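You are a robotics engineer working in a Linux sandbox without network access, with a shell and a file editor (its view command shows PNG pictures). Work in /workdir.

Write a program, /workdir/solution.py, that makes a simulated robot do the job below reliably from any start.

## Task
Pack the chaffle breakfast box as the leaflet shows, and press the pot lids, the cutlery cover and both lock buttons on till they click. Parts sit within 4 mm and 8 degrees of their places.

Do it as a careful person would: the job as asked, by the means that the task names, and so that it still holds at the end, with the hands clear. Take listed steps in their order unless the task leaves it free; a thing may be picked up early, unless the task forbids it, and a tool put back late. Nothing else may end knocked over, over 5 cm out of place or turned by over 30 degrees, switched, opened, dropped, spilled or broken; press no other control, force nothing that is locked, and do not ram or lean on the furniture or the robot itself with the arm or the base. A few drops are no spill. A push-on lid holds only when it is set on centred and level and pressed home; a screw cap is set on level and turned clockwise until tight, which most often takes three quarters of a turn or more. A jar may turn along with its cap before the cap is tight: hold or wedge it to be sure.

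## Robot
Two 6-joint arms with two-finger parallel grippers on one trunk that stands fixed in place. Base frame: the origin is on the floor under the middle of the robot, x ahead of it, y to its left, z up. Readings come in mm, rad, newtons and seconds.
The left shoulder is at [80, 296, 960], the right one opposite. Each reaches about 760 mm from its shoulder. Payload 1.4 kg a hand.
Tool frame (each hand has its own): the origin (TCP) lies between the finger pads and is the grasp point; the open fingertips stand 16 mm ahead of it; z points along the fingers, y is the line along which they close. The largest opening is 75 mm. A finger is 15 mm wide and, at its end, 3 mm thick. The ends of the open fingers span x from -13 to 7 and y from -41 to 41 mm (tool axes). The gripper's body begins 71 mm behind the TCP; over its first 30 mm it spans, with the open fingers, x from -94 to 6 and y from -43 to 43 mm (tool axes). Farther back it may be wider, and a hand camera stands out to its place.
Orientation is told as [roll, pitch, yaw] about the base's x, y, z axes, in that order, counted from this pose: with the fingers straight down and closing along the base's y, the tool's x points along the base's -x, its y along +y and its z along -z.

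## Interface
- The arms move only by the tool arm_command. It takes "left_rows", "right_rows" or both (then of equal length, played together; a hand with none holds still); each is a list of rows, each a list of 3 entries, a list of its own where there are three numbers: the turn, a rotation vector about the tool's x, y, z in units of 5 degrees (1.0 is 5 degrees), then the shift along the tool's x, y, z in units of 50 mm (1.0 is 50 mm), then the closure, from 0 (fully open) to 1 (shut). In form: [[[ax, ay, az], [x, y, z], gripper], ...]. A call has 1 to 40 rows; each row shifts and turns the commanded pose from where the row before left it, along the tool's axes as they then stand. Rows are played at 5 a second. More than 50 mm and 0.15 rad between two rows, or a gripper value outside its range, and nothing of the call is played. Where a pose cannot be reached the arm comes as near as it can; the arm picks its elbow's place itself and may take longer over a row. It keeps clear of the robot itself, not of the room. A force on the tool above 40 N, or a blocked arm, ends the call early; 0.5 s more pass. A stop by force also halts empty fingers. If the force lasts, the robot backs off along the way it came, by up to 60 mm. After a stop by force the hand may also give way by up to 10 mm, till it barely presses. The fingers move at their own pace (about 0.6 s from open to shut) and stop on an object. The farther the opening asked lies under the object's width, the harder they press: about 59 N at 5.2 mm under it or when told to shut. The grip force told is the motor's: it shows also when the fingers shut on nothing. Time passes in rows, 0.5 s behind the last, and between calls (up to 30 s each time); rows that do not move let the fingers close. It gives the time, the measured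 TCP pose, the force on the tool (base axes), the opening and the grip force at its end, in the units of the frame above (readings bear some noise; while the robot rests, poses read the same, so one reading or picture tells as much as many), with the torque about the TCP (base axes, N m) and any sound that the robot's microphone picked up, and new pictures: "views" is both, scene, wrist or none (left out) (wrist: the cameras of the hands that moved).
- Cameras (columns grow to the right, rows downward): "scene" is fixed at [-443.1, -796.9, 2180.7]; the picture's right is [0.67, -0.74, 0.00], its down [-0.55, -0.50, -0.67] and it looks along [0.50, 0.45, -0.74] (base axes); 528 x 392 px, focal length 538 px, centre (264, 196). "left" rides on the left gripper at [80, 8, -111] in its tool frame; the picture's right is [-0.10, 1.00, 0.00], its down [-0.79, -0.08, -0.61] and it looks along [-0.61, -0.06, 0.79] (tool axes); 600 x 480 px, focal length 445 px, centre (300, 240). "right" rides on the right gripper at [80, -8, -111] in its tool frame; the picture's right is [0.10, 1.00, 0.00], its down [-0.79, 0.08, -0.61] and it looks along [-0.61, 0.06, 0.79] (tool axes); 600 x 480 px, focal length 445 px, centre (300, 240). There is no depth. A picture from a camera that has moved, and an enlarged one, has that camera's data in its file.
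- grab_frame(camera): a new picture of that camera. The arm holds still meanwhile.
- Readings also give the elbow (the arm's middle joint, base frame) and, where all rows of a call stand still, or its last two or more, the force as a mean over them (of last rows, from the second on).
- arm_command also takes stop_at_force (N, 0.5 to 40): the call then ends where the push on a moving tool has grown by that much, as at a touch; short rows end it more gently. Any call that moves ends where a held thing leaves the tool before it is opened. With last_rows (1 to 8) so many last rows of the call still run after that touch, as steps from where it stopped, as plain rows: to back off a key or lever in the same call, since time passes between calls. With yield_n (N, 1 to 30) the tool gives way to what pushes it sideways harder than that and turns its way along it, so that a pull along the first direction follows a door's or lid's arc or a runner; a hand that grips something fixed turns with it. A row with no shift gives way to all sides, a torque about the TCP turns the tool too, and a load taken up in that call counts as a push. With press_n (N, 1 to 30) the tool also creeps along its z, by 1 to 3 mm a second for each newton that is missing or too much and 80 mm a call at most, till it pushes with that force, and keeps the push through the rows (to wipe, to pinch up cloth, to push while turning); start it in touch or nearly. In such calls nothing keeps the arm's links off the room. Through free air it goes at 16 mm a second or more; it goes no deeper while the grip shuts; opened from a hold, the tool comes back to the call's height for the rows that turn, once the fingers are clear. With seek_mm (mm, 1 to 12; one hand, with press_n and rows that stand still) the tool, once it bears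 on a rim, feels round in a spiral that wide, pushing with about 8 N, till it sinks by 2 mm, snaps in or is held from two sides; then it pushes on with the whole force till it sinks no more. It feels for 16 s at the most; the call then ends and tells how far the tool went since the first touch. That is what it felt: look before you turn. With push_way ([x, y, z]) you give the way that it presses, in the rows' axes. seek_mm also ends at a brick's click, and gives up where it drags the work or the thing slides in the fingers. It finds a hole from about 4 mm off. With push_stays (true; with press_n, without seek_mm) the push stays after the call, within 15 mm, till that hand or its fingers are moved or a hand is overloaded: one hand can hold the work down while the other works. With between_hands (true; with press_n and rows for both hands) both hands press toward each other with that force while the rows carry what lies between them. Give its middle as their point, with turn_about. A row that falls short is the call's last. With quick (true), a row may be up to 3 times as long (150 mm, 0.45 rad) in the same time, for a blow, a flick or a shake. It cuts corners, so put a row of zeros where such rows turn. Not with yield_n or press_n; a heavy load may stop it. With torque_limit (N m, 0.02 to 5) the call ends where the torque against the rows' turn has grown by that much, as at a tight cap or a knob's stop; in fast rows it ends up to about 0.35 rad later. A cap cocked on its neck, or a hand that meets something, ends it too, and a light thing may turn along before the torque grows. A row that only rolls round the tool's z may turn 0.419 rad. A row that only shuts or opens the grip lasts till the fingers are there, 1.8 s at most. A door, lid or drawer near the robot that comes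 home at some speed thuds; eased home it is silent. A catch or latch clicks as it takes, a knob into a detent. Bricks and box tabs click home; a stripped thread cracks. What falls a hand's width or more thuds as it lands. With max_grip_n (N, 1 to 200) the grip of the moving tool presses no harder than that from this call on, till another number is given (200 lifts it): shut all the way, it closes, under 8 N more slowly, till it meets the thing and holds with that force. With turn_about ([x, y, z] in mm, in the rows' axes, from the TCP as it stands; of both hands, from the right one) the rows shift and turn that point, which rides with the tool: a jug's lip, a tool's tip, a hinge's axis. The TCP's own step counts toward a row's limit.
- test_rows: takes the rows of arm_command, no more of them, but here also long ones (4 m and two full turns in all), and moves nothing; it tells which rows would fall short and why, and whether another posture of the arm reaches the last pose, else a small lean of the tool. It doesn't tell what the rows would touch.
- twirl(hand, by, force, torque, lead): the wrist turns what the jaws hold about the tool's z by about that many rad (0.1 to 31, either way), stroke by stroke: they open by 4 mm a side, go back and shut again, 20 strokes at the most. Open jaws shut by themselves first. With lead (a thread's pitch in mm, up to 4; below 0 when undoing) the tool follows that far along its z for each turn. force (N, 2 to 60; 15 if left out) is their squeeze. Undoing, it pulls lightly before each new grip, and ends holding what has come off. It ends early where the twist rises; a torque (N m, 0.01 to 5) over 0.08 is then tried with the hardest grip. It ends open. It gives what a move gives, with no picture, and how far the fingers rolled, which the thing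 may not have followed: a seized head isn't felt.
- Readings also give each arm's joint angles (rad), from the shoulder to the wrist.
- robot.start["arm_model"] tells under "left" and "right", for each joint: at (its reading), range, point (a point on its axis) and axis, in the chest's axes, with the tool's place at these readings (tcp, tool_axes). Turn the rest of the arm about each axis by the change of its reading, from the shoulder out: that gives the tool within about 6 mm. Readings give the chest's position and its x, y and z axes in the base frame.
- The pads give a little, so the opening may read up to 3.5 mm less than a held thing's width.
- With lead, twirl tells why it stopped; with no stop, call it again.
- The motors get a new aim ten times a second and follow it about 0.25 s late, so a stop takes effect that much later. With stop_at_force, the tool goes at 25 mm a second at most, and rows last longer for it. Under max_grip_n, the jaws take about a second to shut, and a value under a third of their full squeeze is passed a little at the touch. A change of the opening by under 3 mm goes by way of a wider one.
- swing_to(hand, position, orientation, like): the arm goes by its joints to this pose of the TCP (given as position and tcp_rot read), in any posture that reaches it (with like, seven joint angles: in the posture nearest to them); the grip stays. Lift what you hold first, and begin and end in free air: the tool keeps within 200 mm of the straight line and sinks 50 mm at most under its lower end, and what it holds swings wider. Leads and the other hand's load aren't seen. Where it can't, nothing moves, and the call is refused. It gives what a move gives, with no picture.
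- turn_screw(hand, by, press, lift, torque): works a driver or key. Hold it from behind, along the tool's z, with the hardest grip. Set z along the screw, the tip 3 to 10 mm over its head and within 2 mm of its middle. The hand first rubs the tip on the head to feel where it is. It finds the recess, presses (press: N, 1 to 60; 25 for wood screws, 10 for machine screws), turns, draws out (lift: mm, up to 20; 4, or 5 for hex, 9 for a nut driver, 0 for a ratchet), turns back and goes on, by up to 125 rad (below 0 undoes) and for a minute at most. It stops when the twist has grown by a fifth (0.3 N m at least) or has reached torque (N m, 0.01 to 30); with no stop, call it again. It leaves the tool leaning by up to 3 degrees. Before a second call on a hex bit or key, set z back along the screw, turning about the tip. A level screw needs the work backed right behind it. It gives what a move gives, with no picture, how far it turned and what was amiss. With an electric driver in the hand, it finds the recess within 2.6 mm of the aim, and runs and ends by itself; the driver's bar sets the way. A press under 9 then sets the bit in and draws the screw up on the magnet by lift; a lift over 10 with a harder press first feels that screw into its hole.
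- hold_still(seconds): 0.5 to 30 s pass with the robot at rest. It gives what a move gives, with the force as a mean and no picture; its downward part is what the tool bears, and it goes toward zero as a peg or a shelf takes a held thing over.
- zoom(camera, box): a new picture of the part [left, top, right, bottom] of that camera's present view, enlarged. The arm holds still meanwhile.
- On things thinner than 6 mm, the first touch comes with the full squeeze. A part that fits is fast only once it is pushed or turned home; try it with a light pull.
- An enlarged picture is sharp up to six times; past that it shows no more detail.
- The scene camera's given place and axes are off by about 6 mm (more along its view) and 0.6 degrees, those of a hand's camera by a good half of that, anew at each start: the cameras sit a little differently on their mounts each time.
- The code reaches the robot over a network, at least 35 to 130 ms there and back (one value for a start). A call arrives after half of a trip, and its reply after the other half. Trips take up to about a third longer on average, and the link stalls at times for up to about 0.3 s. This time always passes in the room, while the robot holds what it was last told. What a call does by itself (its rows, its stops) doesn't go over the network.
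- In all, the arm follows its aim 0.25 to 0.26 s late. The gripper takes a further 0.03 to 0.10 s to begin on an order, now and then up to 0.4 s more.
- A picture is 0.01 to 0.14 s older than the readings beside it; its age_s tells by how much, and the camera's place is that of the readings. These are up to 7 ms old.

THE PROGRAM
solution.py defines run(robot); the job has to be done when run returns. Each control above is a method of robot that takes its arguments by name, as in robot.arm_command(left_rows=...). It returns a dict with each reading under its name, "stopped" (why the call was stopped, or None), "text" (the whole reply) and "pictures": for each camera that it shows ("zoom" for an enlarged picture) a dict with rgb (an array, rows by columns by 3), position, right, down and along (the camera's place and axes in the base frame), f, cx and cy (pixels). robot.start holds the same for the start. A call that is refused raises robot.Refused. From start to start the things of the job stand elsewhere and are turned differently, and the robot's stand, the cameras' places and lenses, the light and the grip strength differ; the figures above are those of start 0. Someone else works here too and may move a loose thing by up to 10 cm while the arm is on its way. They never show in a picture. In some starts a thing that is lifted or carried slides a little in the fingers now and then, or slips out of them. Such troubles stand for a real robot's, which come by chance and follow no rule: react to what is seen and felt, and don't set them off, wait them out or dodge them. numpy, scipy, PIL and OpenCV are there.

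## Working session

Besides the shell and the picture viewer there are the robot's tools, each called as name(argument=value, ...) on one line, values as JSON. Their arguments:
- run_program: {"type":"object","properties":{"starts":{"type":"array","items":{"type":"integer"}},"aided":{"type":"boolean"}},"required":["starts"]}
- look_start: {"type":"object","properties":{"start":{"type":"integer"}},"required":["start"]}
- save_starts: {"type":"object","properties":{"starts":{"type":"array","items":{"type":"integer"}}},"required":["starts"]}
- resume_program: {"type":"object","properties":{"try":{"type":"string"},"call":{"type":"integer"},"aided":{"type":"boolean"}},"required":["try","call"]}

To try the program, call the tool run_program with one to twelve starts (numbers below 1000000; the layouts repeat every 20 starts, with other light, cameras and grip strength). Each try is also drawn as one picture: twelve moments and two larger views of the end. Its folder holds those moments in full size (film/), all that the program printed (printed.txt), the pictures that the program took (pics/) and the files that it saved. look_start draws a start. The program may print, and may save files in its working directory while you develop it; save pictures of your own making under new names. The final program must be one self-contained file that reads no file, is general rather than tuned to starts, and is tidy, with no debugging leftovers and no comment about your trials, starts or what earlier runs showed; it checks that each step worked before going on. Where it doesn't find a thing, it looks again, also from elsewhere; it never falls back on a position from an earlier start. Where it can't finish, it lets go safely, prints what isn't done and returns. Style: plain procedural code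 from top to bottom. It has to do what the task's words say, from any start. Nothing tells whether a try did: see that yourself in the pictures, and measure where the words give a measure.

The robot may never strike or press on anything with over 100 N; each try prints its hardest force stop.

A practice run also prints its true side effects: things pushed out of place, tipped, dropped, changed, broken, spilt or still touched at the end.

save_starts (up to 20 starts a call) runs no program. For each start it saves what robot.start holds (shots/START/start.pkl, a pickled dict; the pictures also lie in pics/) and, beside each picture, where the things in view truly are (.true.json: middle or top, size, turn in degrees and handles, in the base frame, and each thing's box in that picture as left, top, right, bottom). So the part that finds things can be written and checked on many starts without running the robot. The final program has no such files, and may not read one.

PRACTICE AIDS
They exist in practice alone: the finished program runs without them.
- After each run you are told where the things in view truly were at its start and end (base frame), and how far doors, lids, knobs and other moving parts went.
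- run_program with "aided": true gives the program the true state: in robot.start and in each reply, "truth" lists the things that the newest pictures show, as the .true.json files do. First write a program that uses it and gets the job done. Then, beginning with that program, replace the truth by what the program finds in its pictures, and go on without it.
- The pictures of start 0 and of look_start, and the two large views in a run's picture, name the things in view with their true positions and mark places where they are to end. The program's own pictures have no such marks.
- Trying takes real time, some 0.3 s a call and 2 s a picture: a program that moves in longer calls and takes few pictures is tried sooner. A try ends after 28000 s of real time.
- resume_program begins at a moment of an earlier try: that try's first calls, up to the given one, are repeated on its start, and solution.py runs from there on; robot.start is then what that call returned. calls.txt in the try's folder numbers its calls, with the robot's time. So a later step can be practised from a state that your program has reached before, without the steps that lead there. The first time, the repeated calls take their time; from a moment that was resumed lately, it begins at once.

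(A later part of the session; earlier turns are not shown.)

```bash
cd /workdir; cat src/k_job.py; cat dev/drv.py
```

```text
# ---------------------------------------------------------------- the job

# The leaflet's steps in their order: the part, what it goes on, and its seat there.
STEPS = ([('long divider', 'box', shift(z=FLOOR) @ about(2, np.pi / 2))]
         + [('short divider', 'box', shift(x, y, FLOOR)) for x, y in zip((-55, 55), DIVIDER_ROWS)]
         + [('sausage', 'box', shift(55.2, y, FLOOR + 0.2)) for y in SAUSAGE_ROWS[::-1]]
         + [('ice pack', 'box', shift(-55.2, 66.2, FLOOR))]
         + [('chaffle', 'box', shift(-55.2, y, FLOOR)) for y in CHAFFLE_ROWS]
         + [(pot, 'box', shift(x, RING_ROW, FLOOR)) for pot, x in zip(('syrup pot', 'cheese pot'), RINGS)]
         + [('pot lid', pot, shift(z=29)) for pot in ('syrup pot', 'cheese pot')]
         + [('lid', 'box', shift(z=RIM))]
         + [('button', 'box', shift(x, 0, RIM + 4.9)) for x in PINS]
         + [('fork', 'lid', shift(0, 11.8, 4.2)), ('spoon', 'lid', shift(0, -11.8, 4.2)), ('cover', 'lid', shift(z=7.3))])
FLAT = ('dividers', 'lid', 'ice pack', 'rack', 'cover', 'board', 'cheese pot', 'syrup pot', 'fork', 'spoon', 'pot lid', 'button')
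FIXED = ('rack', 'board', 'stand')


def lacking(name):
    return max(sum(step[0] == name for step in STEPS), 1) - sum(part['kind'] == name for part in PARTS)


def take_stock():
    """Looks over the table and finds all that is on it."""
    y, PARTS[1:] = WORLD['box']['pose'][1, 3], []
    views = survey((260, y - 520), (830, y + 600))
    map_table(views)
    low, high = table_corners()
    for names, flat in ((FLAT, True), (('ice pack', 'chaffle', 'sausage'), False)):
        for name in filter(lacking, names):
            PARTS.extend(dict(kind=name, pose=pose, hand=None) for pose in find(name, views, low - 40, high + 40, lacking(name), flat))
        if flat:
            recalibrate(views, list(PARTS))
    for stand in [part for part in PARTS if part['kind'] == 'dividers']:
        stand.update(kind='stand', place=stand['pose'])
        PARTS.extend(dict(kind=name, pose=stand['pose'] @ pose, hand=None, on=stand) for name, pose in IN_STAND)
    for name, _, _ in STEPS:
        if lacking(name):
            PARTS.append(dict(kind=name, pose=None, hand=None))
            look_for(PARTS[-1])


def choose_pick(part, task):
    """The hand and the grip for picking a part up, if any: one that can set it down too, or else pass it on."""
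    name, maps, options = part['kind'], relief(), []
    taken = {hand: leavings(hand, name, task) for hand in SIDE}
    for hand in hands_for(part['pose']):
        grips = picks(hand, part, maps)
        if len(grips['mark']):
            options.append((top_mark(grips) - 20, hand, grips))
            if len(taken[hand]['mark']) and grips['sound'][0]:
                both = improved(hand, name, varied(grips, 250), [taking(part, maps), task])
                options.append((top_mark(both), hand, both))
    for mark, hand, grips in list(options):
        hope = mark + 20 + top_mark(taken[OTHER[hand]]) - 8
        if 'leave' not in grips and grips['sound'][:1].any() and hope > max(option[0] for option in options) and KINDS[name]['size'][0] > 60:
            plan = plan_handover(hand, name, grips, taken[OTHER[hand]], maps)
            if plan:
                options.append((plan['mark'] - 9.5, hand, plan['given']))
    if not options:
        return None, None
    _, hand, grips = max(options, key=lambda option: (option[2]['sound'][:1].any(), option[0]))
    return hand, some_of(grips, [0])


def park(part, hands):
    """Stands a held part on the table, within reach of one of the hands."""
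    task = parking(part, relief(), hands)
    way = way_down(part, task)
    if not len(way['mark']):
        raise Setback(f'there is no way to set the {part["kind"]} down')
    set_down(part, task, way['leave'])


def change_grip(part, task, direct):
    """Passes a held part on, or stands it on the table, if that makes for a better grip; tells whether it did."""
    hand, name, maps = part['hand'], part['kind'], relief()
    taken, large = leavings(OTHER[hand], name, task), KINDS[name]['size'][0] > 60
    if large and top_mark(taken) - 7.5 > top_mark(direct):
        plan = plan_handover(hand, name, in_hand(part), taken, maps)
        if plan and plan['taken']['mark'][0] - 7.5 > top_mark(direct):
            hand_over(part, plan)
            return True
    if len(direct['mark']):
        return False
    if 'divider' in name or part['which'] and name != 'lid':
        grips = best_of(square_grips(name, 1500))
        plan = plan_handover(hand, name, in_hand(part), some_of(grips, grips['which'] == 0), maps)
        if plan:
            hand_over(part, plan)
            return True
    park(part, [hand if top_mark(leavings(hand, name, task)) > top_mark(taken) else OTHER[hand]])
    return True


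def recover(trouble):
    """Gets the hands clear after a setback and finds what has been lost."""
    print('trying again, because', trouble)
    for hand, arm in ARMS.items():
        update_held()
        part, arm['sag'] = arm['part'], 0.3 * arm['sag']
        if part and not feels(hand, part['width']):
            part['lost'] = True
            let_go(hand, 15)
        elif part and part.pop('astray', False):
            park(part, [hand])
            part['lost'] = True
        if headroom(hand, true_joints(hand)[None], relief())[0] < 0:
            rise(hand, 20)
    for hand, arm in ARMS.items():
        if not arm['part'] and arm_gap(hand, true_joints(hand)) < 60:
            travel(hand, home(hand))
    for part in PARTS:
        if part is WORLD['box'] and part['pose'] is None:
            return
        if part.get('lost') or part['pose'] is None:
            look_for(part)
            part['lost'] = False


def persist(action, *arguments, tries=10):
    """Does an action, and tries it anew after each setback."""
    trouble = None
    for _ in range(tries):
        try:
            if trouble:
                recover(trouble)
            return action(*arguments)
        except TROUBLES as setback:
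            trouble = setback
    raise trouble


def take_up(part, task_for):
    """Picks a part up with a task in mind; a far divider is first drawn near enough for a sound grip."""
    while True:
        hand, grips = choose_pick(part, task_for(relief([part])))
        stand, sound = lowest(part), bool(hand) and grips['sound'][0]
        if sound or stand['kind'] != 'stand' or part.get('fetches', 0) >= 4:
            break
        fetch(part)
        part['fetches'] = part.get('fetches', 0) + 1
    if not hand:
        part['lost'] = True
        raise Setback(f'no hand can get hold of the {part["kind"]}')
    if sound and stand['kind'] == 'stand' and len(riders(stand)) == 1 and overturn(stand, 27):
        turn_back(hand, part)
    else:
        grab(hand, part, grips)
        lift_out(hand, part, sound)


def deliver(part, task_for, base=None):
    """Takes a part to where a task wants it, changing the grip on the way if need be; returns the hand that left it."""
    for _ in range(4):
        if not part['hand']:
            take_up(part, task_for)
        hand, task = part['hand'], task_for(relief())
        way = way_down(part, task)
        if top_mark(way) > 2.5 or not change_grip(part, task, way):
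            set_down(part, task, way['leave'], base)
            return hand
    raise Setback(f'no grip serves for the {part["kind"]}')


def box_goal():
    """Where the box is within easy reach with few things in the way, and those things."""
    box, others = WORLD['box']['pose'], standing([WORLD['box']])
    dx, dy = (v.ravel() for v in np.meshgrid(np.arange(0., -200, -5), np.arange(-100., 101, 10)))
    corners = apply(shift(dx, dy) @ box, panel(-55, 55, -65, 65, 0))[..., :2]
    far = np.min([norm(corners - shoulder(hand)[:2]) for hand in SIDE], 0).max(1)
    costs = (np.maximum(far - 500, 0) / 18) ** 2 + np.hypot(dx, dy) / 300 + 0.3 * (np.hypot(dx, dy) > 0)
    costs += np.maximum(400 - box[0, 3] - dx, 0) / 50 * (dx < 0)
    costs[box[0, 3] + dx - 105 < table_corners()[0][0]] = np.inf
    waiting = [part for part in others if not part.get('done')]
    for name, on, seat in STEPS:
        for part in [part for part in waiting if part['kind'] == name and on == 'box'][:1]:
            waiting = [other for other in waiting if other is not part]
            reaches = {hand: norm((centre_of(part) - shoulder(hand))[:2]) for hand in SIDE}
            hands = [hand for hand in SIDE if reaches[hand] <= max(580, min(reaches.values()))]
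            far = np.min([norm(((shift(dx, dy) @ box @ seat)[:, :3, 3] - shoulder(hand))[:, :2]) for hand in hands], 0)
            costs += np.clip((far - 550) / 60, 0, 1) * (2 if 'divider' in name else 0.8)
    shares, in_way = np.linspace(0.2, 1, 5)[:, None], []
    for part in others:
        points = apply(part['pose'], KINDS[part['kind']]['cloud'])
        local = abs(apply(inverse(shift(dx * shares, dy * shares) @ box), points)[..., :2]) - [111 + 24 * (points[:, 2].max() > TABLE + 48), 83]
        gaps = local.max(-1).min(-1)
        in_way.append((gaps.min(0) < min(6, gaps[:, dx ** 2 + dy ** 2 == 0].min() - 1)) | (gaps[-1] < (6 if part['kind'] in FIXED else 15)))
        costs += in_way[-1] * (100 if part['kind'] in FIXED or 'divider' in part['kind'] else 1 + KINDS[part['kind']]['size'][0] / 150)
    k = costs.argmin()
    return shift(dx[k], dy[k]) @ box, [part for part, hit in zip(others, in_way) if hit[k] and part['kind'] not in FIXED]


def drag_box(goal):
    """Draws the box over the table by its wall."""
    box, maps, options = WORLD['box'], relief(), []
    move = shift(*(goal - box['pose'])[:2, 3], 0)
    for hand in [hand for hand in SIDE if not ARMS[hand]['part']]:
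        grips = picks(hand, box, maps)
        ease = comfort(hand, move @ box['pose'] @ grips['tool'])
        options.append((hand, best_of({**grips, 'mark': np.where(ease > 0.2, grips['mark'] + ease, -np.inf)}, 1)))
    hand, grips = max(options, key=lambda option: top_mark(option[1]))
    if not len(grips['mark']):
        raise Setback('no hand can get hold of the box')
    grab(hand, box, grips)
    drag(hand, move @ tool_pose(hand), box, move @ box['pose'])
    last_look(hand, box, tool_pose(hand) @ shift(z=HOVER), relief())


def bring_box_near():
    """Draws the box to where the arms reach into all of it, having put aside what is in the way."""
    box = WORLD['box']
    goal, in_way = box_goal()
    if norm((goal - box['pose'])[:2, 3]) > 8:
        lane = [solid(np.vstack([apply(pose, block(-135, 135, -95, 95, 0, RIM)) for pose in (box['pose'], goal)]))]
        for part in [arm['part'] for arm in ARMS.values() if arm['part'] and in_way] + in_way:
            deliver(part, lambda maps: parking(part, maps, list(SIDE), lane))
        drag_box(goal)
    box['place'] = box['pose']


def seat_error(part, pose):
    """How far (mm) and by what angle (degrees) a part is off its seat; of cutlery, the roll is not judged."""
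    shape = KINDS[part['kind']]
    turns = unscrew(inverse(pose) @ part['pose'] @ shape['alike'])[:, 3:] * [part['kind'] not in RELEASE, 1, 1]
    return centre_of(part) - apply(pose, [shape['middle']])[0], norm(turns).min() / DEG


def in_seat(part, pose):
    """Whether a part sits well enough. The ice pack has play between its walls, and no room for fingers."""
    miss, angle = seat_error(part, pose)
    return norm(miss[:2]) < (5.5 if part['kind'] in SNUG else 3.6) and miss[2] < 3 and angle < 7


def check_seat(hand, part, seat):
    """Looks from both hands whether a part that has just been let go sits as it should, or has caught on something."""
    views, prior, pose = look_at_both(hand, part, [true_joints(hand)]), resting(part, 3, 4, 0.6), part['pose']
    seated, lean = fit_widely(part, views, prior, pose)[2], min(14 / KINDS[part['kind']]['size'][0], 0.17)
    if seated < 0.75:
        loose = resting(part, 3, 4, 10)
        fits = [fit_part(part, views, loose, start=pose @ shift(z=z) @ about(1, k * lean)) for z, k in ((0, 0), (7, 0), (7, 1), (7, -1))]
        pose, _, support, count, _ = max(fits, key=lambda fit: fit[2] * min(fit[3], 40))
        if support > max(seated + 0.1, 0.5) and count > 25:
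            follow(part, pose)
            prior = loose
    if observe(views, bearers(part['on']) + [(part, prior)])[1][-1] < 0.35:
        part.update(lost=True, on=None)
        raise Setback(f'the {part["kind"]} is not in its seat')
    if not in_seat(part, part['on']['pose'] @ seat):
        raise Setback(f'the {part["kind"]} sits askew')


def pack(part, base, seat):
    """Puts a part into its seat, unless it has just been found there, and presses it home if it is to click."""
    name = part['kind']
    if part.pop('found', False) and not part['hand'] and in_seat(part, base['pose'] @ seat):
        part.update(on=base, seat=seat)
    else:
        hand = deliver(part, lambda maps: seating(part, base['pose'] @ seat, maps), base)
        if name not in PRESSED or not part['clicked']:
            check_seat(hand, part, seat)
    if name in PRESSED and not part.get('clicked') and not press_home(part):
        part['presses'] = part.get('presses', 0) + 1
        if part['presses'] < 2 or seat_error(part, base['pose'] @ seat)[0][2] > 1:
            raise Setback(f'the {name} has not clicked')
    part['done'] = True
    for arm in ARMS.values():
        arm['shunned'].clear()


def do_step(name, on, seat):
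    """One step of the leaflet, with the part of its kind that is best to be had."""
    box, base = WORLD['box'], next(part for part in PARTS if part['kind'] == on)
    if 'place' not in box or norm((box['pose'] - box['place'])[:2, 3]) > 25:
        bring_box_near()

    def distance(part):
        return min(norm(centre_of(part) - shoulder(hand)) for hand in SIDE) * (-1 if 'divider' in name else 1)
    part = min((part for part in PARTS if part['kind'] == name and not part.get('done')),
               key=lambda part: (not part['hand'], part.get('on') is not base, distance(part)))
    if name == 'lid' and not part['hand'] and part['pose'][1, 0] > 0:
        part['pose'] = part['pose'] @ about(2, np.pi)
    pack(part, base, seat)


def make_ready():
    """Finds the box, calibrates both arms on it and takes stock of the table."""
    persist(find_box)
    for hand in ('right', 'left'):
        persist(calibrate_arm, hand)
        persist(travel, hand, home(hand))
    persist(take_stock, tries=3)


def make_safe():
    """Sets down what the hands hold and takes them clear of the table."""
    for hand, arm in ARMS.items():
        with contextlib.suppress(*TROUBLES):
            if arm['part']:
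                persist(park, arm['part'], [hand], tries=2)
        with contextlib.suppress(*TROUBLES):
            grip(hand, max(arm['opening'], 30))
            arm['part'] = None
            if headroom(hand, true_joints(hand)[None], relief())[0] < 0:
                rise(hand, 20)
            travel(hand, home(hand))


def run(robot):
    left = list(STEPS)
    try:
        begin(robot)
        make_ready()
        while left:
            persist(do_step, *left[0])
            left.pop(0)
    except TROUBLES as trouble:
        print('stopped, because', trouble)
    make_safe()
    print('not in place: ' + ', '.join(step[0] for step in left) if left else 'the box is packed')
"""development driver: logging, checkpoints, debug pictures"""
import sys; sys.path.insert(0,'/workdir/dev')
from u import *
import resource, core, u, functools, traceback, glob, zlib, json, re
START=os.getcwd().split('start')[-1]; CALLS=[0]; DEPTH=[0]
def L(*a):
    with open('log.txt','a') as f: print('%6.1f c%d p%d'%(WORLD.get('t') or 0,CALLS[0],len(u.LOG)),' '*DEPTH[0]+' '.join(x if isinstance(x,str) else '%.2f'%x if isinstance(x,float) else str(x) for x in a),file=f)
class Counting:
    def __init__(s,r): s.r=r; s.start=r.start; s.Refused=r.Refused
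    def __getattr__(s,n):
        f=getattr(s.r,n)
        def g(**k):
            CALLS[0]+=1
            try: r=f(**k)
            except s.Refused as e: L('REFUSED',n,str(e)[:300]); raise
            tx=r.get('text','')
            extra=[l for l in tx.split('\n') if l.strip() and not re.match(r'(stops so far|t:|left_|right_|\w+ joints allow|chest|picture|truth|\s*(left|right|zoom|scene):)',l)]
            if extra and n not in('grab_frame','zoom','swing_to'): L('TEXT',' | '.join(extra)[:400], *(['q']+[str(r[h+'_joint angles']) for h in SIDE if h+'_rows' in k] if 'reach' in tx else []))
            if 'truth' in r and r['truth']: WORLD['truth']=r['truth']
            return r
        return g
def wrap(name,pre=None,post=None):
    f=getattr(core,name)
    @functools.wraps(f)
    def g(*a,**k):
        if pre: L(name,*pre(*a,**k)); DEPTH[0]+=1
        try: r=f(*a,**k)
        finally: DEPTH[0]-=bool(pre)
        if post:
            o=post(r,*a,**k)
            if o is not None: L(name+' ->',*o)
        return r
    setattr(core,name,g)
def sd(M): v=unscrew(M); return str(np.r_[v[:3],v[3:]/DEG].round(1))
def tdesc(t): return 'lean%.0f roll%.0f'%(np.degrees(np.arccos(-t[2,2])),np.degrees(np.arcsin(abs(t[2,1]))))
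def snap(views,parts,tag):
    ims=[draw(v,[(KINDS[p['kind']],p['pose'],(255,0,255) if k==len(parts)-1 else (0,255,255)) for k,p in enumerate(parts)]) for v in views]
    os.makedirs('dbg',exist_ok=True)
    for v,im in zip(views,ims): cv2.imwrite('dbg/%03d.jpg'%v.get('n',0),im[...,::-1],[cv2.IMWRITE_JPEG_QUALITY,88])
def true_rel(part):
    T=WORLD.get('truth') or []; b=[t for t in T if t['name']=='breakfast box']; box=WORLD['box']['pose']
    c=[t for t in T if NAMES.get(t['name'],t['name'])==part['kind']]
    if not b or not c: return ''
    B=shift(*b[0]['centre'][:2],740)@about(2,b[0]['yaw']*DEG); mine=apply(inverse(box),[centre_of(part)])[0]
    e=min((apply(inverse(B),[t['centre']])[0]-mine for t in c),key=norm); return 'truth-mine '+str(e.round(1))
def hooks():
    record()
    oo=core.observe
    def observe(views,things):
        core.update_held(); b=[p['pose'].copy() for p,_ in things]; r=oo(views,things)
        L('observe',*['%s s%.2f d%s'%(p['kind'],s,sd(inverse(B)@p['pose'])) for (p,_),s,B in zip(things,r[1],b)],'warp',*[sd(inverse(tool_pose(v['hand']))@r[0][v['hand']]@tool_pose(v['hand'])) for v in views[-1:]],true_rel(things[-1][0]))
        snap(views,[p for p,_ in things],'o'); return r
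    core.observe=observe
    sh=core.find_in_hand
    def still_held(part,views,*a):
        g=part['grasp'].copy(); r=sh(part,views,*a); core.update_held(); snap(views,[part],'h')
        if not r or abs(g-part['grasp']).max()>0: L('in_hand',r,'slid',sd(part['grasp']@inverse(g)))
        return r
    core.find_in_hand=still_held
    wrap('grab',lambda h,p,g:(h,p['kind'],centre_of(p).round(),'mark',float(g['mark'][0]),'which',g['which'][0],'span %.0f'%g['span'][0],'' if g['sound'][0] else 'UNSOUND',tdesc(p['pose']@g['tool'][0]),'at',g['grip'][0][:3,3].round(),'slant',str((unscrew(g['tool'][0]@inverse(g['grip'][0]))[3:]/DEG).round())),lambda r,h,p,g:('opening',ARMS[h]['opening']))
    wrap('set_down',lambda p,t,w,b=None:(p['hand'],p['kind'],t['poses'](w)[0][:3,3].round(),'drop',float(t['drop'](w)[0]),tdesc(t['poses'](w)[0]@inverse(p['grasp']))))
    wrap('hand_over',lambda p,plan:(p['hand'],p['kind'],plan['pose'][:3,3].round(),plan['taken']['grip'][0][:3,3].round(),'mark',float(plan['mark'])))
    wrap('look_for',lambda p:(p['kind'],),lambda r,p:(centre_of(p).round(),p['pose'][2,:3].round(2)))
    wrap('find_box',lambda:(),lambda r:(WORLD['box']['pose'][:3,3].round(),))
    wrap('recover',lambda t:SETBACKS.__setitem__(0,SETBACKS[0]+1) or ('!!!',str(t) if isinstance(t,Setback) else ''.join(traceback.format_exception(t))[-900:],[a['opening'] for a in ARMS.values()]))
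    wrap('press_home',lambda p:(p['kind'],),lambda r,p:(r,)); wrap('find_anyhow',None,lambda r,n,*a:(n,[(p[:3,3].round(),p[2,:3].round(2)) for p in r]))
    wrap('let_go',None,lambda r,h,s:(ARMS[h]['opening'],) if s==3 else None)
    ol=core.look_from
    def look_from(*a):
        if WORLD['t']>LIMIT[0]: raise TimeUp()
        return ol(*a)
    core.look_from=look_from
    wrap('lower',None,lambda r,h,g,hs,*a:(np.round(hs,1),'left',float(r),'F',ARMS[h]['force'].round(),'xy',(tool_pose(h)-g)[:2,3].round(1)))
    wrap('settle',None,lambda r,h,g,tol=0.7,*a,**k:(r.round(1),) if norm(r)>tol*1.4 else None)
    wrap('drag',lambda h,t,l,p:(l['kind'],sd(inverse(l['pose'])@p),tdesc(t)),lambda r,h,t,l,p:(centre_of(l).round(),)); wrap('press',lambda h,g,p,n:(h,),lambda r,h,g,p,n:(WORLD['heard']-n,(apply(tool_pose(h),[p])-apply(g,[p]))[0].round(1)))
    wrap('find_again',None,lambda r,p,v,*a:(p['kind'],r,centre_of(p).round(),float(heading(p['pose'])/DEG)))
    os_=core.send
    def send(hand,*a,**k):
        q0=ARMS[hand]['q'].copy(); a0=ARMS[hand]['aim'].copy(); r=os_(hand,*a,**k)
        with open('sends.pkl','ab') as f: pickle.dump((hand,q0,a0,ARMS[hand]['aim'],ARMS[hand]['q'],ARMS[hand]['force'],sys._getframe(1).f_code.co_name,sys._getframe(2).f_code.co_name,ARMS[hand]['part'] and ARMS[hand]['part']['kind']),f)
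        return r
    core.send=send
    wrap('way_down',None,lambda r,*a:(float(top_mark(r)),))
    wrap('box_goal',None,lambda r:(WORLD['box']['pose'][:2,3].round(),r[0][:2,3].round(),[p['kind'] for p in r[1]]))
    wrap('seat_error',None,lambda r,p,s:(p['kind'],r[0].round(1),float(r[1])))
def checkpoint(step):
    WORLD['step']=step; core.read(WORLD['robot'].hold_still(seconds=0.5))
    b=zlib.compress(pickle.dumps((ARMS,{k:v for k,v in WORLD.items() if k!='robot'},PARTS,SIGHTINGS,SPOTS,CALLS[0])),1)
    open('/workdir/ck/%s_%.1f.ck'%(START,WORLD['t']),'wb').write(b); L('=== CHECKPOINT step',step,'call',CALLS[0],'cpu %.0f'%time.process_time(),'rss',resource.getrusage(0).ru_maxrss//1024,time.strftime('%H:%M'))
def restore(name):
    a,w,p,s,sp,c=pickle.loads(zlib.decompress(open(name,'rb').read())); ARMS.clear(); ARMS.update(a); [x.setdefault('shunned',[]) for x in ARMS.values()]; WORLD.update(w); PARTS[:]=p; SIGHTINGS[:]=s; SPOTS[:]=sp; CALLS[0]=c
def setup(robot):
    hooks(); robot=Counting(robot); t=robot.start['t']
    if t>1:
        restore(min(glob.glob('/workdir/ck/%s_*.ck'%START),key=lambda f:abs(float(f.split('_')[-1][:-3])-t))); WORLD['robot']=robot; core.read(robot.start)
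    return robot
class TimeUp(Exception): pass
def prepare(robot):
    robot=setup(robot); core.print=lambda *a:None
    if robot.start['t']<1:
        core.begin(robot); WORLD['tag']='cal'; core.make_ready(); WORLD['tag']='work'; checkpoint(0)
        d='/workdir/states/start%d'%(int(START)%20); os.makedirs(d,exist_ok=True); save_state(d+'/state.pkl')
def main(robot,steps=range(20),limit=1400):
    k=-1; failed=[]; LIMIT[0]=limit
    try:
        prepare(robot)
        for k in [k for k in steps if k>=WORLD['step']]:
            L('##### STEP',k,STEPS[k][0])
            try: core.persist(core.do_step,*STEPS[k],tries=TRIES[0])
            except TROUBLES as e:
                L('GIVING UP STEP',k,str(e)); failed.append((k,str(e))); core.make_safe()
                if k in(0,10,11,14): break
                bad=[p for p in PARTS if p['kind']==STEPS[k][0] and not p.get('done')]
                bad=max(bad,key=lambda p:(p['pose'] is None,bool(p.get('lost')),p['pose'] is not None and norm(centre_of(p)-shoulder('left')))); bad.update(done=True,lost=False)
                if bad['pose'] is None: PARTS[:]=[p for p in PARTS if p is not bad]
            checkpoint(k+1)
        core.make_safe(); print('ended, setbacks',SETBACKS[0],'failed',failed)
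    except TimeUp: L('TIME UP',k); print('time up at',k,failed)
    except Exception: L(traceback.format_exc()[-1500:]); print('FAILED',k)
TRIES=[6]; SETBACKS=[0]; LIMIT=[1e9]
```

```bash
cd /workdir; cat src/f_looking.py src/h_grips.py
```

```text
# ---------------------------------------------------------------- choosing where to look from

FOCAL = 445.


def camera_choices(hand, targets, distances, maps, count=1500):
    """Joint angles from which the hand's camera has one of the targets in the free part of its picture."""
    targets = np.reshape(targets, (-1, 3))
    targets = targets[RANDOM.integers(len(targets), size=count)]
    toward = np.arctan2(targets[:, 1] - 300 * SIDE[hand], targets[:, 0] - 60)
    yaw, lean, roll, column, row, distance = RANDOM.uniform([-1, -0.35, -1.7, 230, 80, distances[0]],
                                                            [1, 0.9, 1.7, 370, 190, distances[1]], (count, 6)).T
    tools = about(2, toward + yaw) @ about(1, -lean) @ about(2, roll) @ about(1, np.pi)
    spot = apply(mount(hand), unit(np.c_[column - 300, row - 240, np.full(count, FOCAL)]) * distance[:, None])
    tools[:, :3, 3] = targets - (tools[:, :3, :3] @ spot[..., None])[..., 0]
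    q = solve_joints(hand, tools)
    q = q[(joint_room(hand, q) > 0.06) & (q[:, 2] > 0.7) & (tools[:, 0, 3] > 190)]
    return q[(headroom(hand, q, maps) > 22) & (body_gap(hand, q) > 5)]


def planned_view(hand, q):
    """The view that the camera would have, without a picture."""
    frames = links(hand, q)
    return dict(hand=hand, pose=frames[6] @ mount(hand), f=FOCAL, centre=np.array([299.5, 239.5]), codes=np.empty((480, 600), bool),
                robot=arm_solids(hand, frames, ARMS[hand]['opening'], False))


def in_sight(hand, q, points):
    """Which points lie in the picture beside the fingers, and the rays to them, for each set of joint angles."""
    view = planned_view(hand, home(hand))
    free = np.pad(cv2.erode(1 - paint(view, view['robot']), np.ones((15, 15)))[8:-8, 8:-8], 8)
    cameras = links(hand, q)[6] @ mount(hand)
    u = np.clip(pixels(view, apply(inverse(cameras), points)), 0, [599, 479]).astype(int)
    return free[u[..., 1], u[..., 0]] > 0, points - cameras[:, None, :3, 3]


def effort(hand, q):
    return abs(q - true_joints(hand)).max(-1)


def look_from(hand, choices, maps):
    """A picture from the first of the choices that the arm can get to."""
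    for q in choices[:6]:
        try:
            travel(hand, q, maps, rest=1)
            return take(hand)
        except Setback:
            pass
    raise Setback(f'the {hand} camera has no place to look from')


def note_box(view, fit, elsewhere):
    if elsewhere:
        SPOTS.append(fit[0])
    note_sightings(view, {len(SPOTS) - 1: fit})
    calibrate()
    WORLD['box']['pose'] = SPOTS[-1]


def find_box():
    """Looks over the table with either hand until the box is seen."""
    maps = relief()
    for y in (-50, -300, 200, -50, -450, 350) * 3:
        hand = 'left' if y + RANDOM.uniform(-150, 150) > 0 else 'right'
        q = camera_choices(hand, (520, y, TABLE), (400, 520), maps)
        around = block(440, 640, y - 200, y + 200, TABLE, TABLE + 60)
        seen, rays = in_sight(hand, q, np.vstack([around, (around + around.mean(0)) / 2]))
        view = look_from(hand, q[np.argsort(-seen.mean(1) + unit(rays)[..., 2].mean(1))], maps)
        fit = search_box(view)
        if fit and fit[2] > 0.58 and fit[3] > 300:
            return note_box(view, fit, True)
    raise Setback('the box is not to be seen')


def calibrate_arm(hand, wanted=9):
    """Sights the box from postures that differ as much as may be."""
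    maps, box, done = relief(), WORLD['box'], [home(hand)]
    for _ in range(2 * wanted):
        if sum(s[0] == hand for s in SIGHTINGS) >= wanted:
            return
        corners = apply(box['pose'], KINDS['box']['hull'])
        q = camera_choices(hand, corners.mean(0), (270, 560), maps, 2500)
        seen, rays = in_sight(hand, q, corners)
        sight = seen.mean(1) * (unit(rays)[..., 2].mean(1) < -0.5)
        q = q[sight >= min(0.85, np.sort(sight)[-20:][0])]
        novelty = norm((q[:, None] - done) * [1.5, 1, 0.7, 1, 1.3, 0.8]).min(1)
        view = look_from(hand, q[np.argsort(0.25 * effort(hand, q) - novelty)], maps)
        done.append(true_joints(hand))
        fit = track(KINDS['box'], box['pose'], alone(view), weights(10, 10, 10, 2, 2, 2), (12, 8, 6, 4, 3, 2, 2))
        if fit[2] < 0.58:
            fit = search_box(view, box['pose'])
        if fit[2] < 0.55:
            fit = search_box(view) or fit
        if fit[2] > 0.55 and fit[3] > 200:
            note_box(view, fit, norm(fit[0][:3, 3] - box['pose'][:3, 3]) > (15 if sum(s[0] == hand for s in SIGHTINGS) > 3 else 70))


def survey(low, high, times=2):
    """Pictures that show each spot of a stretch of the table so many times."""
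    maps, views = relief(), []
    x, y = np.meshgrid(np.arange(low[0], high[0], 30), np.arange(low[1], high[1], 30))
    spots = np.c_[x.ravel(), y.ravel(), np.full(x.size, TABLE + 15)]
    need = np.full(len(spots), float(times))
    for hand in SIDE:
        own = spots[:, 1] * SIDE[hand] > -150
        q = camera_choices(hand, spots[own], (330, 500), maps, 2500) if own.any() else []
        if not len(q):
            continue
        seen, rays = in_sight(hand, q, spots)
        seen = seen * np.clip((620 - norm(rays)) / 120, 0, 1) * np.clip((-unit(rays)[..., 2] - 0.42) / 0.2, 0, 1)
        share = np.where((spots[:, 1] * SIDE[hand] > -40) | (hand == 'right'), 1, 0.1)
        while len(views) < 24:
            gain = np.minimum(seen, need) @ share
            if gain.max() < min(22, 0.12 * len(spots)):
                break
            views.append(look_from(hand, q[np.argsort(-gain / (1 + 0.15 * effort(hand, q)))], maps))
            alike = norm(q - true_joints(hand))
            need = np.maximum(need - seen[alike.argmin()], 0)
            seen[alike < 0.5] = 0
    return views


def begin(robot):
    """Sets up what is known before anything has been seen, and brings both arms home."""
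    for known in (ARMS, WORLD, PARTS, SIGHTINGS, SPOTS):
        known.clear()
    for hand in SIDE:
        ARMS[hand] = dict(slack=np.zeros(6), casts=[], sag=np.zeros(6), closure=0., part=None, shunned=[])
        set_errors(hand, ERROR_MEANS.copy())
    x = ORIGIN[0] + np.arange(MAP_SIZE[0], dtype=np.float32)
    unknown = np.tile(TABLE + np.clip(100 + 2 * (x[:, None] - 620), 100, 300), MAP_SIZE[1])
    WORLD.update(robot=robot, heard=0, box=dict(kind='box', pose=None, hand=None), fixtures=unknown.astype(np.float32))
    PARTS.append(WORLD['box'])
    read(robot.start)
    for hand in SIDE:
        resync(hand)
    for hand in SIDE:
        travel(hand, home(hand))



# ---------------------------------------------------------------- choosing grips

PAD = np.array([(x, 0, z) for z in np.arange(14, -11, -2.5) for x in np.arange(3, max(-13, 0.92 * z - 19), -2.5)])
FACE_CENTRE = np.array([100, 70])


def pinch(width, corners, enough, frame=np.eye(4), merit=0.):
    """Two opposite faces of a part, across the y of a frame; enough is the area (mm2) that holds well."""
    face = np.zeros(2 * FACE_CENTRE[::-1], np.float32)
    cv2.fillConvexPoly(face, cv2.convexHull(np.round(corners + FACE_CENTRE).astype(np.int32)), 1)
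    return dict(width=width, face=cv2.blur(face, (3, 3)), points=cv2.findNonZero(face)[:, 0] - FACE_CENTRE,
                enough=enough, frame=frame, merit=merit)


def area(x0, x1, z0, z1):
    return block(x0, x1, 0, 0, z0, z1)[:, ::2]


def lying_pinch(height, length, thick):
    """Across the height of a plate that has fallen over."""
    return pinch(height, area(-length / 2, length / 2, -thick / 2, thick / 2), 10 * thick, shift(z=height / 2) @ about(0, np.pi / 2), -1.)


PINCHES = {
    'long divider': [pinch(3, area(-77, 77, 2, 53), 200), lying_pinch(54, 150, 6)],
    'short divider': [pinch(3, area(-50, 50, 2, 53), 200), lying_pinch(54, 96, 6)],
    'chaffle': [pinch(12.8, 43 * np.c_[np.cos(np.linspace(0, np.pi)), np.sin(np.linspace(0, np.pi))], 170), lying_pinch(46.4, 12, 9)],
    'ice pack': [pinch(24, area(-41, 41, 5, 50), 120), lying_pinch(53, 80, 13)],
    'sausage': [pinch(19.8, area(-36, 36, 8, 12), 50)],
    'syrup pot': [pinch(38.2, area(-2, 2, 1, 37), 70)], 'cheese pot': [pinch(38.2, area(-2, 2, 1, 37), 70)],
    'pot lid': [pinch(45.2, area(-2, 2, 1, 9), 32)], 'button': [pinch(20, area(-2, 2, 1, 12), 42)],
    'fork': [pinch(10.8, area(-65, 18, 2, 8), 50)], 'spoon': [pinch(10.8, area(-65, 18, 2, 8), 50)],
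    'cover': [pinch(57.2, area(-78, 78, 1, 11), 90)],
    'lid': [pinch(49.6, area(-75, 75, 5, 16), 100)] + [pinch(2.6, area(-40, 40, 5, 16), 100, shift(y=y), -2.) for y in (-23.5, 23.5)],
    'box': [pinch(9.5, area(-4.7, 4.7, 25, 54), 130, shift(y=s * 78.1)) for s in (1, -1)]
    + [pinch(2.5, area(30 * e, 95 * e, 30, 61), 220, shift(y=s * 81.5)) for s in (1, -1) for e in (1, -1)]}
SLANTED = {'long divider': 1., 'short divider': 1., 'chaffle': 1.2, 'ice pack': 1.2, 'sausage': 0.8,
           'lid': 0.3, 'cover': 0.15, 'fork': 0.4, 'spoon': 0.4}
DROPS = {'sausage': (0, 8), 'ice pack': (0, 26), 'fork': (6, 11), 'spoon': (6, 11), 'chaffle': (0, 8)}
RELEASE = {'fork': 3, 'spoon': 3}
LEVEL_MERIT = np.array([-np.inf, 0, 1.4, 2.3, 2.8, 3.])
HOVER = 45.


def shape_grips(name, which, tools):
    """Centres tool poses, in the part's frame, between the faces of their pinches and tells how well they hold.

    A tool may come at a slant; 'grip' is its pose once the part has turned into the fingers.
    A grip is 'sound' if the part may be lifted with it.
    """
    count = len(tools)
    out = dict(which=which, tool=tools.copy(), grip=tools.copy(), sound=np.zeros(count, bool),
               span=np.zeros(count), width=np.zeros(count), mark=np.zeros(count))
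    for k, faces in enumerate(PINCHES[name]):
        these = which == k
        local = inverse(faces['frame']) @ tools[these]
        pads, sign = apply(local, PAD), np.sign(local[:, 1, 1])
        across = local[:, :3, 1] * sign[:, None]
        reaches, areas, middle = [], [], 0
        for s in (1, -1):
            way = (s * faces['width'] / 2 - pads[..., 1]) / across[:, 1:2]
            hits = pads[..., ::2] + way[..., None] * across[:, None, ::2]
            touch = lookup(faces['face'], hits + FACE_CENTRE)
            reaches.append(np.where(touch > 0.3, s * way, -200).max(1, initial=-200))
            areas.append(touch.sum(1) * 6.25)
            middle = middle + (touch * hits[..., 0]).sum(1) / (2 * touch.sum(1) + 1e-6)
        local[:, :3, 3] += across * (reaches[0] - reaches[1])[:, None] / 2
        slant, hold = np.arccos(np.minimum(across[:, 1], 1)), np.minimum(*areas) / faces['enough']
        square = screw(np.c_[0 * across, unit(np.cross(across, [0, 1, 0])) * slant[:, None]]) @ local
        square[:, :3, 3] = local[:, :3, 3] * [1, 0, 1]
        lever = abs(middle - apply(inverse(faces['frame']), [KINDS[name]['middle']])[0, 0])
        out['tool'][these], out['grip'][these] = faces['frame'] @ local, faces['frame'] @ square
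        out['span'][these], out['width'][these] = sum(reaches), faces['width']
        out['sound'][these] = (hold > 0.6) & (slant < (0.08 if 'divider' in name else 0.22))
        out['mark'][these] = np.where((hold > 0.25) & (slant < SLANTED.get(name, 0) + 0.01),
                                      faces['merit'] + 4 * np.minimum(hold, 1) - lever / 30 - 3 * slant, -np.inf)
    return out


def some_of(table, rows):
    return {key: column[rows] for key, column in table.items()}


def together(*tables):
    return {key: np.concatenate([table[key] for table in tables]) for key in tables[0]}


def best_of(table, count=None):
    order = np.argsort(-table['mark'])
    return some_of(table, order[np.isfinite(table['mark'][order])][:count])


def spots_on(name, which):
    """Poses on the upper faces of pinches."""
    spots = np.zeros((len(which), 4, 4))
    for k, faces in enumerate(PINCHES[name]):
        x, z = faces['points'][RANDOM.integers(len(faces['points']), size=(2, (which == k).sum()))].T
        spots[which == k] = faces['frame'] @ shift(x[:, 0], 0, z.max(1))
    return spots


def pad_spots(count):
    return shift(*-PAD[RANDOM.integers(len(PAD) // 2, size=count)].T)


def square_grips(name, count):
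    """Grips that come square to the faces."""
    which = RANDOM.integers(len(PINCHES[name]), size=count)
    turns = about(1, np.pi + RANDOM.uniform(-1.3, 1.3, count) * RANDOM.choice([0.3, 1], count)) @ about(2, RANDOM.choice([0, np.pi], count))
    return shape_grips(name, which, spots_on(name, which) @ turns @ pad_spots(count))


def slanting_grips(hand, part, count=20000):
    """Grips that come from where the arm can reach."""
    name, away, batches = part['kind'], (centre_of(part) - shoulder(hand))[:2], []
    least = np.arcsin(np.clip((norm(away) - 600) / 240, 0, 0.75))
    while len(batches) < 15 and sum(np.isfinite(batch['mark']).sum() for batch in batches) < 1500:
        which = RANDOM.integers(len(PINCHES[name]), size=count)
        yaw, lean, roll = RANDOM.uniform([-1.3, least, -2.1], [1.3, 1.3, 2.1], (count, 3)).T
        yaw = np.arctan2(away[1], away[0]) + yaw * RANDOM.choice([0.4, 1], count)
        tools, spots = about(2, yaw) @ about(1, -lean) @ about(2, roll) @ about(1, np.pi), part['pose'] @ spots_on(name, which)
        tools[:, :3, 3] = spots[:, :3, 3]
        good = np.flatnonzero(abs((tools[:, :3, 1] * spots[:, :3, 1]).sum(1)) > np.cos(SLANTED[name]))
        tools, which = tools[good] @ pad_spots(len(good)), which[good]
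        good = np.flatnonzero(tools[:, 2, 3] + (tools[:, 2, :3] @ np.vstack(BODY + CAMERA).T).min(1) > TABLE + 2)
        good = good[comfort(hand, tools[good]) > 0][:3000]
        batches.append(shape_grips(name, which[good], inverse(part['pose']) @ tools[good]))
    return together(*batches)


def comfort(hand, tools, q=None):
    """How easily the arm takes tool poses: 1 with room to spare, below 0 where it cannot."""
    q = solve_joints(hand, tools) if q is None else q
    reach = 516 * (np.cos(0.09) - np.cos((np.nan_to_num(q[..., 2]) - 0.24) / 2))
    return np.minimum(np.minimum(joint_room(hand, q) / 0.15, reach / 20), 1)


def rate(hand, tools, openings, worth, maps, lift):
    """Marks for tool poses at which to take or leave a part, coming from and going to a height above."""
    shape = tools.shape[:-2]
    tools, openings, worth = tools.reshape(-1, 4, 4), np.broadcast_to(openings, shape).ravel(), np.broadcast_to(worth, shape).ravel()
    marks, worth = np.full(len(tools), -np.inf), worth - np.arccos(np.clip(-tools[:, 2, 2], -1, 1)) ** 2
    some = np.flatnonzero(np.isfinite(worth) & (tools[:, 2, 2] < -0.25))
    for height in (lift, 0):
        q = solve_joints(hand, shift(z=height) @ tools[some])
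        ease = comfort(hand, None, q)
        worth[some] += ease
        some, q = some[ease > 0.1], q[ease > 0.1]
    marks[some] = worth[some] + LEVEL_MERIT[clearance(tools[some], openings[some], maps)] - 0.12 * abs(q - true_joints(hand))[:, 5]
    cramped = (norm((tools[some, :3, 3] - shoulder(hand))[:, :2]) < 370) | (tools[some, 0] @ [86, 0, -120, 1] < 215) | (tools[some, 0, 3] < 290)
    cramped &= np.isfinite(marks[some])
    marks[some[cramped][body_gap(hand, q[cramped]) < 0]] = -np.inf
    for tool in ARMS[hand]['shunned']:
        marks[some] -= 2 * np.exp(-(norm(tools[some, :2, 3] - tool[:2, 3]) / 40) ** 2 - ((tools[some, :3, :3] - tool[:3, :3]) ** 2).sum((1, 2)) / 0.3)
    return marks.reshape(shape)


def spin_of(name, numbers):
    """Turns about a part's spin axis, chosen by numbers from 0 to 1."""
    shape = KINDS[name]
    angles = {2: 2 * np.pi * numbers, 0: 0.7 * (2 * numbers - 1) * abs(2 * numbers - 1), None: 0 * numbers}[shape['spin']]
    return shift(*shape['middle']) @ about(shape['spin'] or 0, angles) @ shift(*-shape['middle'])


def taking(part, maps):
    """The task of picking a part up. A way of doing it: the spin of the grip about the part, and the opening."""
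    name, spares = part['kind'], (5, 7) if part.get('on') is WORLD['box'] else (7, 29)

    def tools_for(grips, ways):
        return (part['pose'] @ spin_of(name, ways[:, 0]) @ grips['tool'][:, None],
                np.minimum(grips['span'][:, None] + np.interp(ways[:, 1], (0, 1), spares), FULL_OPENING))

    def judge(hand, grips, ways):
        tools, openings = tools_for(grips, ways)
        tipping = abs((part['pose'] @ (grips['tool'] - grips['grip']))[:, 2, 1:2])
        return rate(hand, tools, openings, -(6 if 'divider' in name else 0 if name == 'sausage' else 3) * tipping - openings / 60, maps, HOVER)
    return dict(key='take', judge=judge, tools=tools_for, size=2, count=4 if KINDS[name]['spin'] is None else 40)


def seating(part, seat, maps):
    """The task of setting a part into its seat. A way of doing it: its spin, its end for end, the height to let go from."""
    name, lift = part['kind'], max(25., TABLE + RIM + 14 - seat[2, 3])

    def drop_for(ways):
        return np.interp(ways[:, 2], (0.23, 1), DROPS.get(name, (0, 0)))

    def poses_for(ways):
        return seat @ about(2, np.pi * (ways[:, 1] > 0.5) * KINDS[name]['flip']) @ spin_of(name, ways[:, 0])

    def judge(hand, grips, ways):
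        tools = shift(z=drop_for(ways)) @ poses_for(ways) @ grips['grip'][:, None]
        worth = -0.15 * drop_for(ways) - 3 * (ways[:, 1] > 0.5) * (name == 'lid')
        return rate(hand, tools, grips['width'][:, None] + (0 if name in RELEASE else 4), worth, maps, lift)
    return dict(key='leave', judge=judge, drop=drop_for, poses=poses_for, size=3, lift=lift,
                count=40 if KINDS[name]['spin'] is not None else 12 if name in DROPS else 4)


def parking(part, maps, hands, reserved=()):
    """The task of standing a part on a free spot within reach of one of the hands. A way of doing it: turn and place."""
    shape, here = KINDS[part['kind']], centre_of(part)[:2]
    taken = np.where(WORLD['table'], maps[0], 2 * TABLE)
    stamp(taken, reserved)
    room = cv2.distanceTransform((taken < TABLE + 2).astype(np.uint8), cv2.DIST_L2, 3)
    spots = np.argwhere(room[::5, ::5] > 16 + shape['size'][1] / 2) * 5 + ORIGIN
    spots = spots[np.argsort(np.min([np.maximum(norm(spots - shoulder(h)[:2]), 480) for h in hands], 0) + norm(spots - here) / 5)[:2500]]

    def poses_for(ways):
        x, y = spots[(ways[:, 1] % 1 * len(spots)).astype(int)].T
        return shift(x, y, TABLE) @ about(2, 2 * np.pi * ways[:, 0])

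    def judge(hand, grips, ways):
        poses = poses_for(ways)
        free = room[cells(apply(poses, shape['cloud']))].min(1)
        far = np.min([norm(poses[:, :2, 3] - shoulder(h)[:2]) for h in hands], 0)
        worth = np.where(free > 14, np.minimum(free, 35) / 12 - 3, -np.inf) - np.maximum(far - 480, 0) / 30 - norm(poses[:, :2, 3] - here) / 400
        return rate(hand, poses @ grips['grip'][:, None], grips['width'][:, None] + 10, worth, maps, HOVER)
    return dict(key='leave', judge=judge, drop=lambda ways: 0 * ways[:, 0], poses=poses_for, size=2, lift=HOVER, count=240)


def with_task(hand, grips, task, known=None, more=1):
    """The grips that serve for a task as well, each with its best way of doing it; known ways are varied."""
    count = task['count'] * more
    ways = (RANDOM.permuted(np.indices((count, task['size']))[0], axis=0) + RANDOM.random((count, task['size']))) / count
    if known is not None:
        varied = known[RANDOM.integers(len(known), size=count // 3)]
        ways = np.vstack([known[:2], varied + RANDOM.normal(size=varied.shape) * RANDOM.choice([0.015, 0.1], varied.shape), ways[:count // 4 + 1]])
    marks = task['judge'](hand, grips, ways)
    return best_of({**grips, 'mark': grips['mark'] + marks.max(1), task['key']: ways[marks.argmax(1)]})


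def improved(hand, name, grips, tasks, rounds=3):
    """Of the grips and of variations of the best, those that serve for all the tasks, the best first."""
    grips = best_of(grips)
    for task in tasks:
        grips = with_task(hand, grips, task)
    for turn in range(rounds if len(grips['mark']) else 0):
        parents = some_of(grips, (RANDOM.random(200) ** 2 * min(len(grips['mark']), 16)).astype(int))
        slanting = abs(parents['tool'] - parents['grip']).max((1, 2)) > 0.005
        moves = RANDOM.normal(size=(200, 6)) * [5, 0, 3, 0.1, 0.16, 0.1] * RANDOM.choice([0.25, 1], (200, 1)) * 0.8 ** turn
        moves[~slanting, 3::2] = 0
        children = shape_grips(name, parents['which'], parents['tool'] @ screw(moves))
        children = best_of(some_of(children, children['sound'] >= parents['sound']))
        for task in tasks:
            children = with_task(hand, children, task, grips[task['key']][:8])
        grips = best_of(together(grips, children))
    return grips


def top_mark(grips):
    return grips['mark'].max(initial=-np.inf)


def sound_first(grips):
    return some_of(grips, grips['sound']) if grips['sound'].any() else grips


def picks(hand, part, maps):
    """The ways for a hand to get hold of a part, the best first; only the sound ones if there are any."""
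    name, task = part['kind'], taking(part, maps)
    grips = sound_first(improved(hand, name, square_grips(name, 300 if KINDS[name]['spin'] is not None else 1500), [task]))
    if name in SLANTED and not (top_mark(grips) > 7 and grips['sound'][0]):
        grips = best_of(together(grips, improved(hand, name, slanting_grips(hand, part), [task], rounds=8)))
    return sound_first(grips)


def leavings(hand, name, task):
    """The grips with which a hand can set a part down, the best first."""
    return sound_first(improved(hand, name, square_grips(name, 20000 // max(task['count'], 25)), [task], rounds=2))


# ---------------------------------------------------------------- passing a part from hand to hand

HAND_BALLS = np.array([(x, s * y, z, r, s) for s in (1, -1) for x, y, z, r in
                       ((-2, 1, 10, 7), (-7, 2, -1, 11), (-13, 4, -17, 18), (-12, 8, -42, 19), (-40, 8, -48, 22))]
                      + [(x, y, -82, 42, 0) for x in (-22, -66) for y in (-31, 31)]
                      + [(-44, 0, -130, 36, 0), (-44, 0, -175, 40, 0), (86, 0, -120, 27, 0), (35, 0, -120, 22, 0)], float)


def hand_balls(tools, openings):
    return apply(tools, HAND_BALLS[:, :3] + np.multiply.outer(openings, HAND_BALLS[:, 4:] * [0, 0.5, 0]))


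def backing(name, grip):
    """How far back along its fingers a hand must go from a grip for them to be clear of the part."""
    return FINGERTIP + 6 - apply(inverse(grip), KINDS[name]['hull'])[:, 2].min()


def varied(grips, count):
    """The best grips, leaving out those that are much like a better one."""
    for step in (5, 7, 10, 14, 20):
        keys = np.c_[grips['which'], grips['grip'][:, :3, 3] / step, grips['grip'][:, :3, 2] * 28 / step, grips['grip'][:, :3, 1]].round()
        rows = np.sort(np.unique(keys, axis=0, return_index=True)[1])
        if len(rows) < 1.5 * count:
            break
    return some_of(grips, rows[:count])


def plan_handover(hand, name, given, taken, maps):
    """The best pair of grips for giving and for taking a part, with the part's pose in the air; None if there is none."""
    given, other, shape = varied(given, 50), OTHER[hand], KINDS[name]
    taken = varied(taken, 4000 // (len(given['mark']) + 4))
    turns = shape['alike'][::9 if shape['spin'] is not None else 1]
    taken = together(*[{**taken, 'grip': turn @ taken['grip']} for turn in turns])
    radii, giver, gaps = HAND_BALLS[:, 3], hand_balls(given['grip'], given['width']).astype(np.float32), np.inf
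    for back in (0, 25):
        taker = hand_balls(taken['grip'] @ shift(z=-back), taken['width'] + 18).astype(np.float32)
        gaps = np.minimum(gaps, [(norm(taker[:, :, None] - balls) - radii[:, None] - radii).min((1, 2)) for balls in giver])
        body = (norm(taker[:, 10:, None] - shape['cloud']) - radii[10:, None]).min((1, 2))
        gaps = np.where(body > 0, gaps, -1)
    marks = np.where(gaps > 3, given['mark'][:, None] + taken['mark'] + np.minimum(gaps, 12) / 6, -np.inf)
    for _ in range(12):
        i, j = np.unravel_index(marks.argmax(), marks.shape)
        if not np.isfinite(marks[i, j]):
            break
        poses = shift(*RANDOM.uniform([300, -160, TABLE + 110], [480, 160, TABLE + 240], (12000, 3)).T)
        poses[:, :3, :3] = Rotation.from_quat(RANDOM.normal(size=(len(poses), 4))).as_matrix()
        ease = np.ones(len(poses))
        for h, tool, spare in ((hand, given['grip'][i], 5), (other, taken['grip'][j], 30)):
            for back in (0, backing(name, tool) + spare):
                ease = np.minimum(ease, comfort(h, poses @ tool @ shift(z=-back)))
                poses, ease = poses[ease > 0.5], ease[ease > 0.5]
        q, other_q = solve_joints(hand, poses @ given['grip'][i]), solve_joints(other, poses @ taken['grip'][j])
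        a, b = balls(hand, q), balls(other, other_q)
        apart = norm(a[:, :, None] - b[:, None]) - ARM_BALLS[:, 4:] - ARM_BALLS[:, 4]
        room = np.min([apart[:, :10].min((1, 2)), apart[:, :, :10].min((1, 2)), body_gap(hand, q) + 10, body_gap(other, other_q) + 10,
                       arm_gap(other, other_q, home(hand)) - 30, headroom(hand, q, maps), headroom(other, other_q, maps), above(poses, shape['cloud'], maps[-1])], 0)
        if (room > 20).any():
            worth = np.where(room > 20, ease + np.minimum(room, 50) / 50 - (poses[:, 2, 3] - TABLE) / 150, -np.inf)
            return dict(given=some_of(given, [i]), taken=some_of(taken, [j]), pose=poses[worth.argmax()], mark=marks[i, j])
        marks -= 0.3 * np.outer(given['grip'][:, :3, 2] @ given['grip'][i, :3, 2] > 0.95, taken['grip'][:, :3, 2] @ taken['grip'][j, :3, 2] > 0.95)
        marks[i, j] = -np.inf
    return None
```

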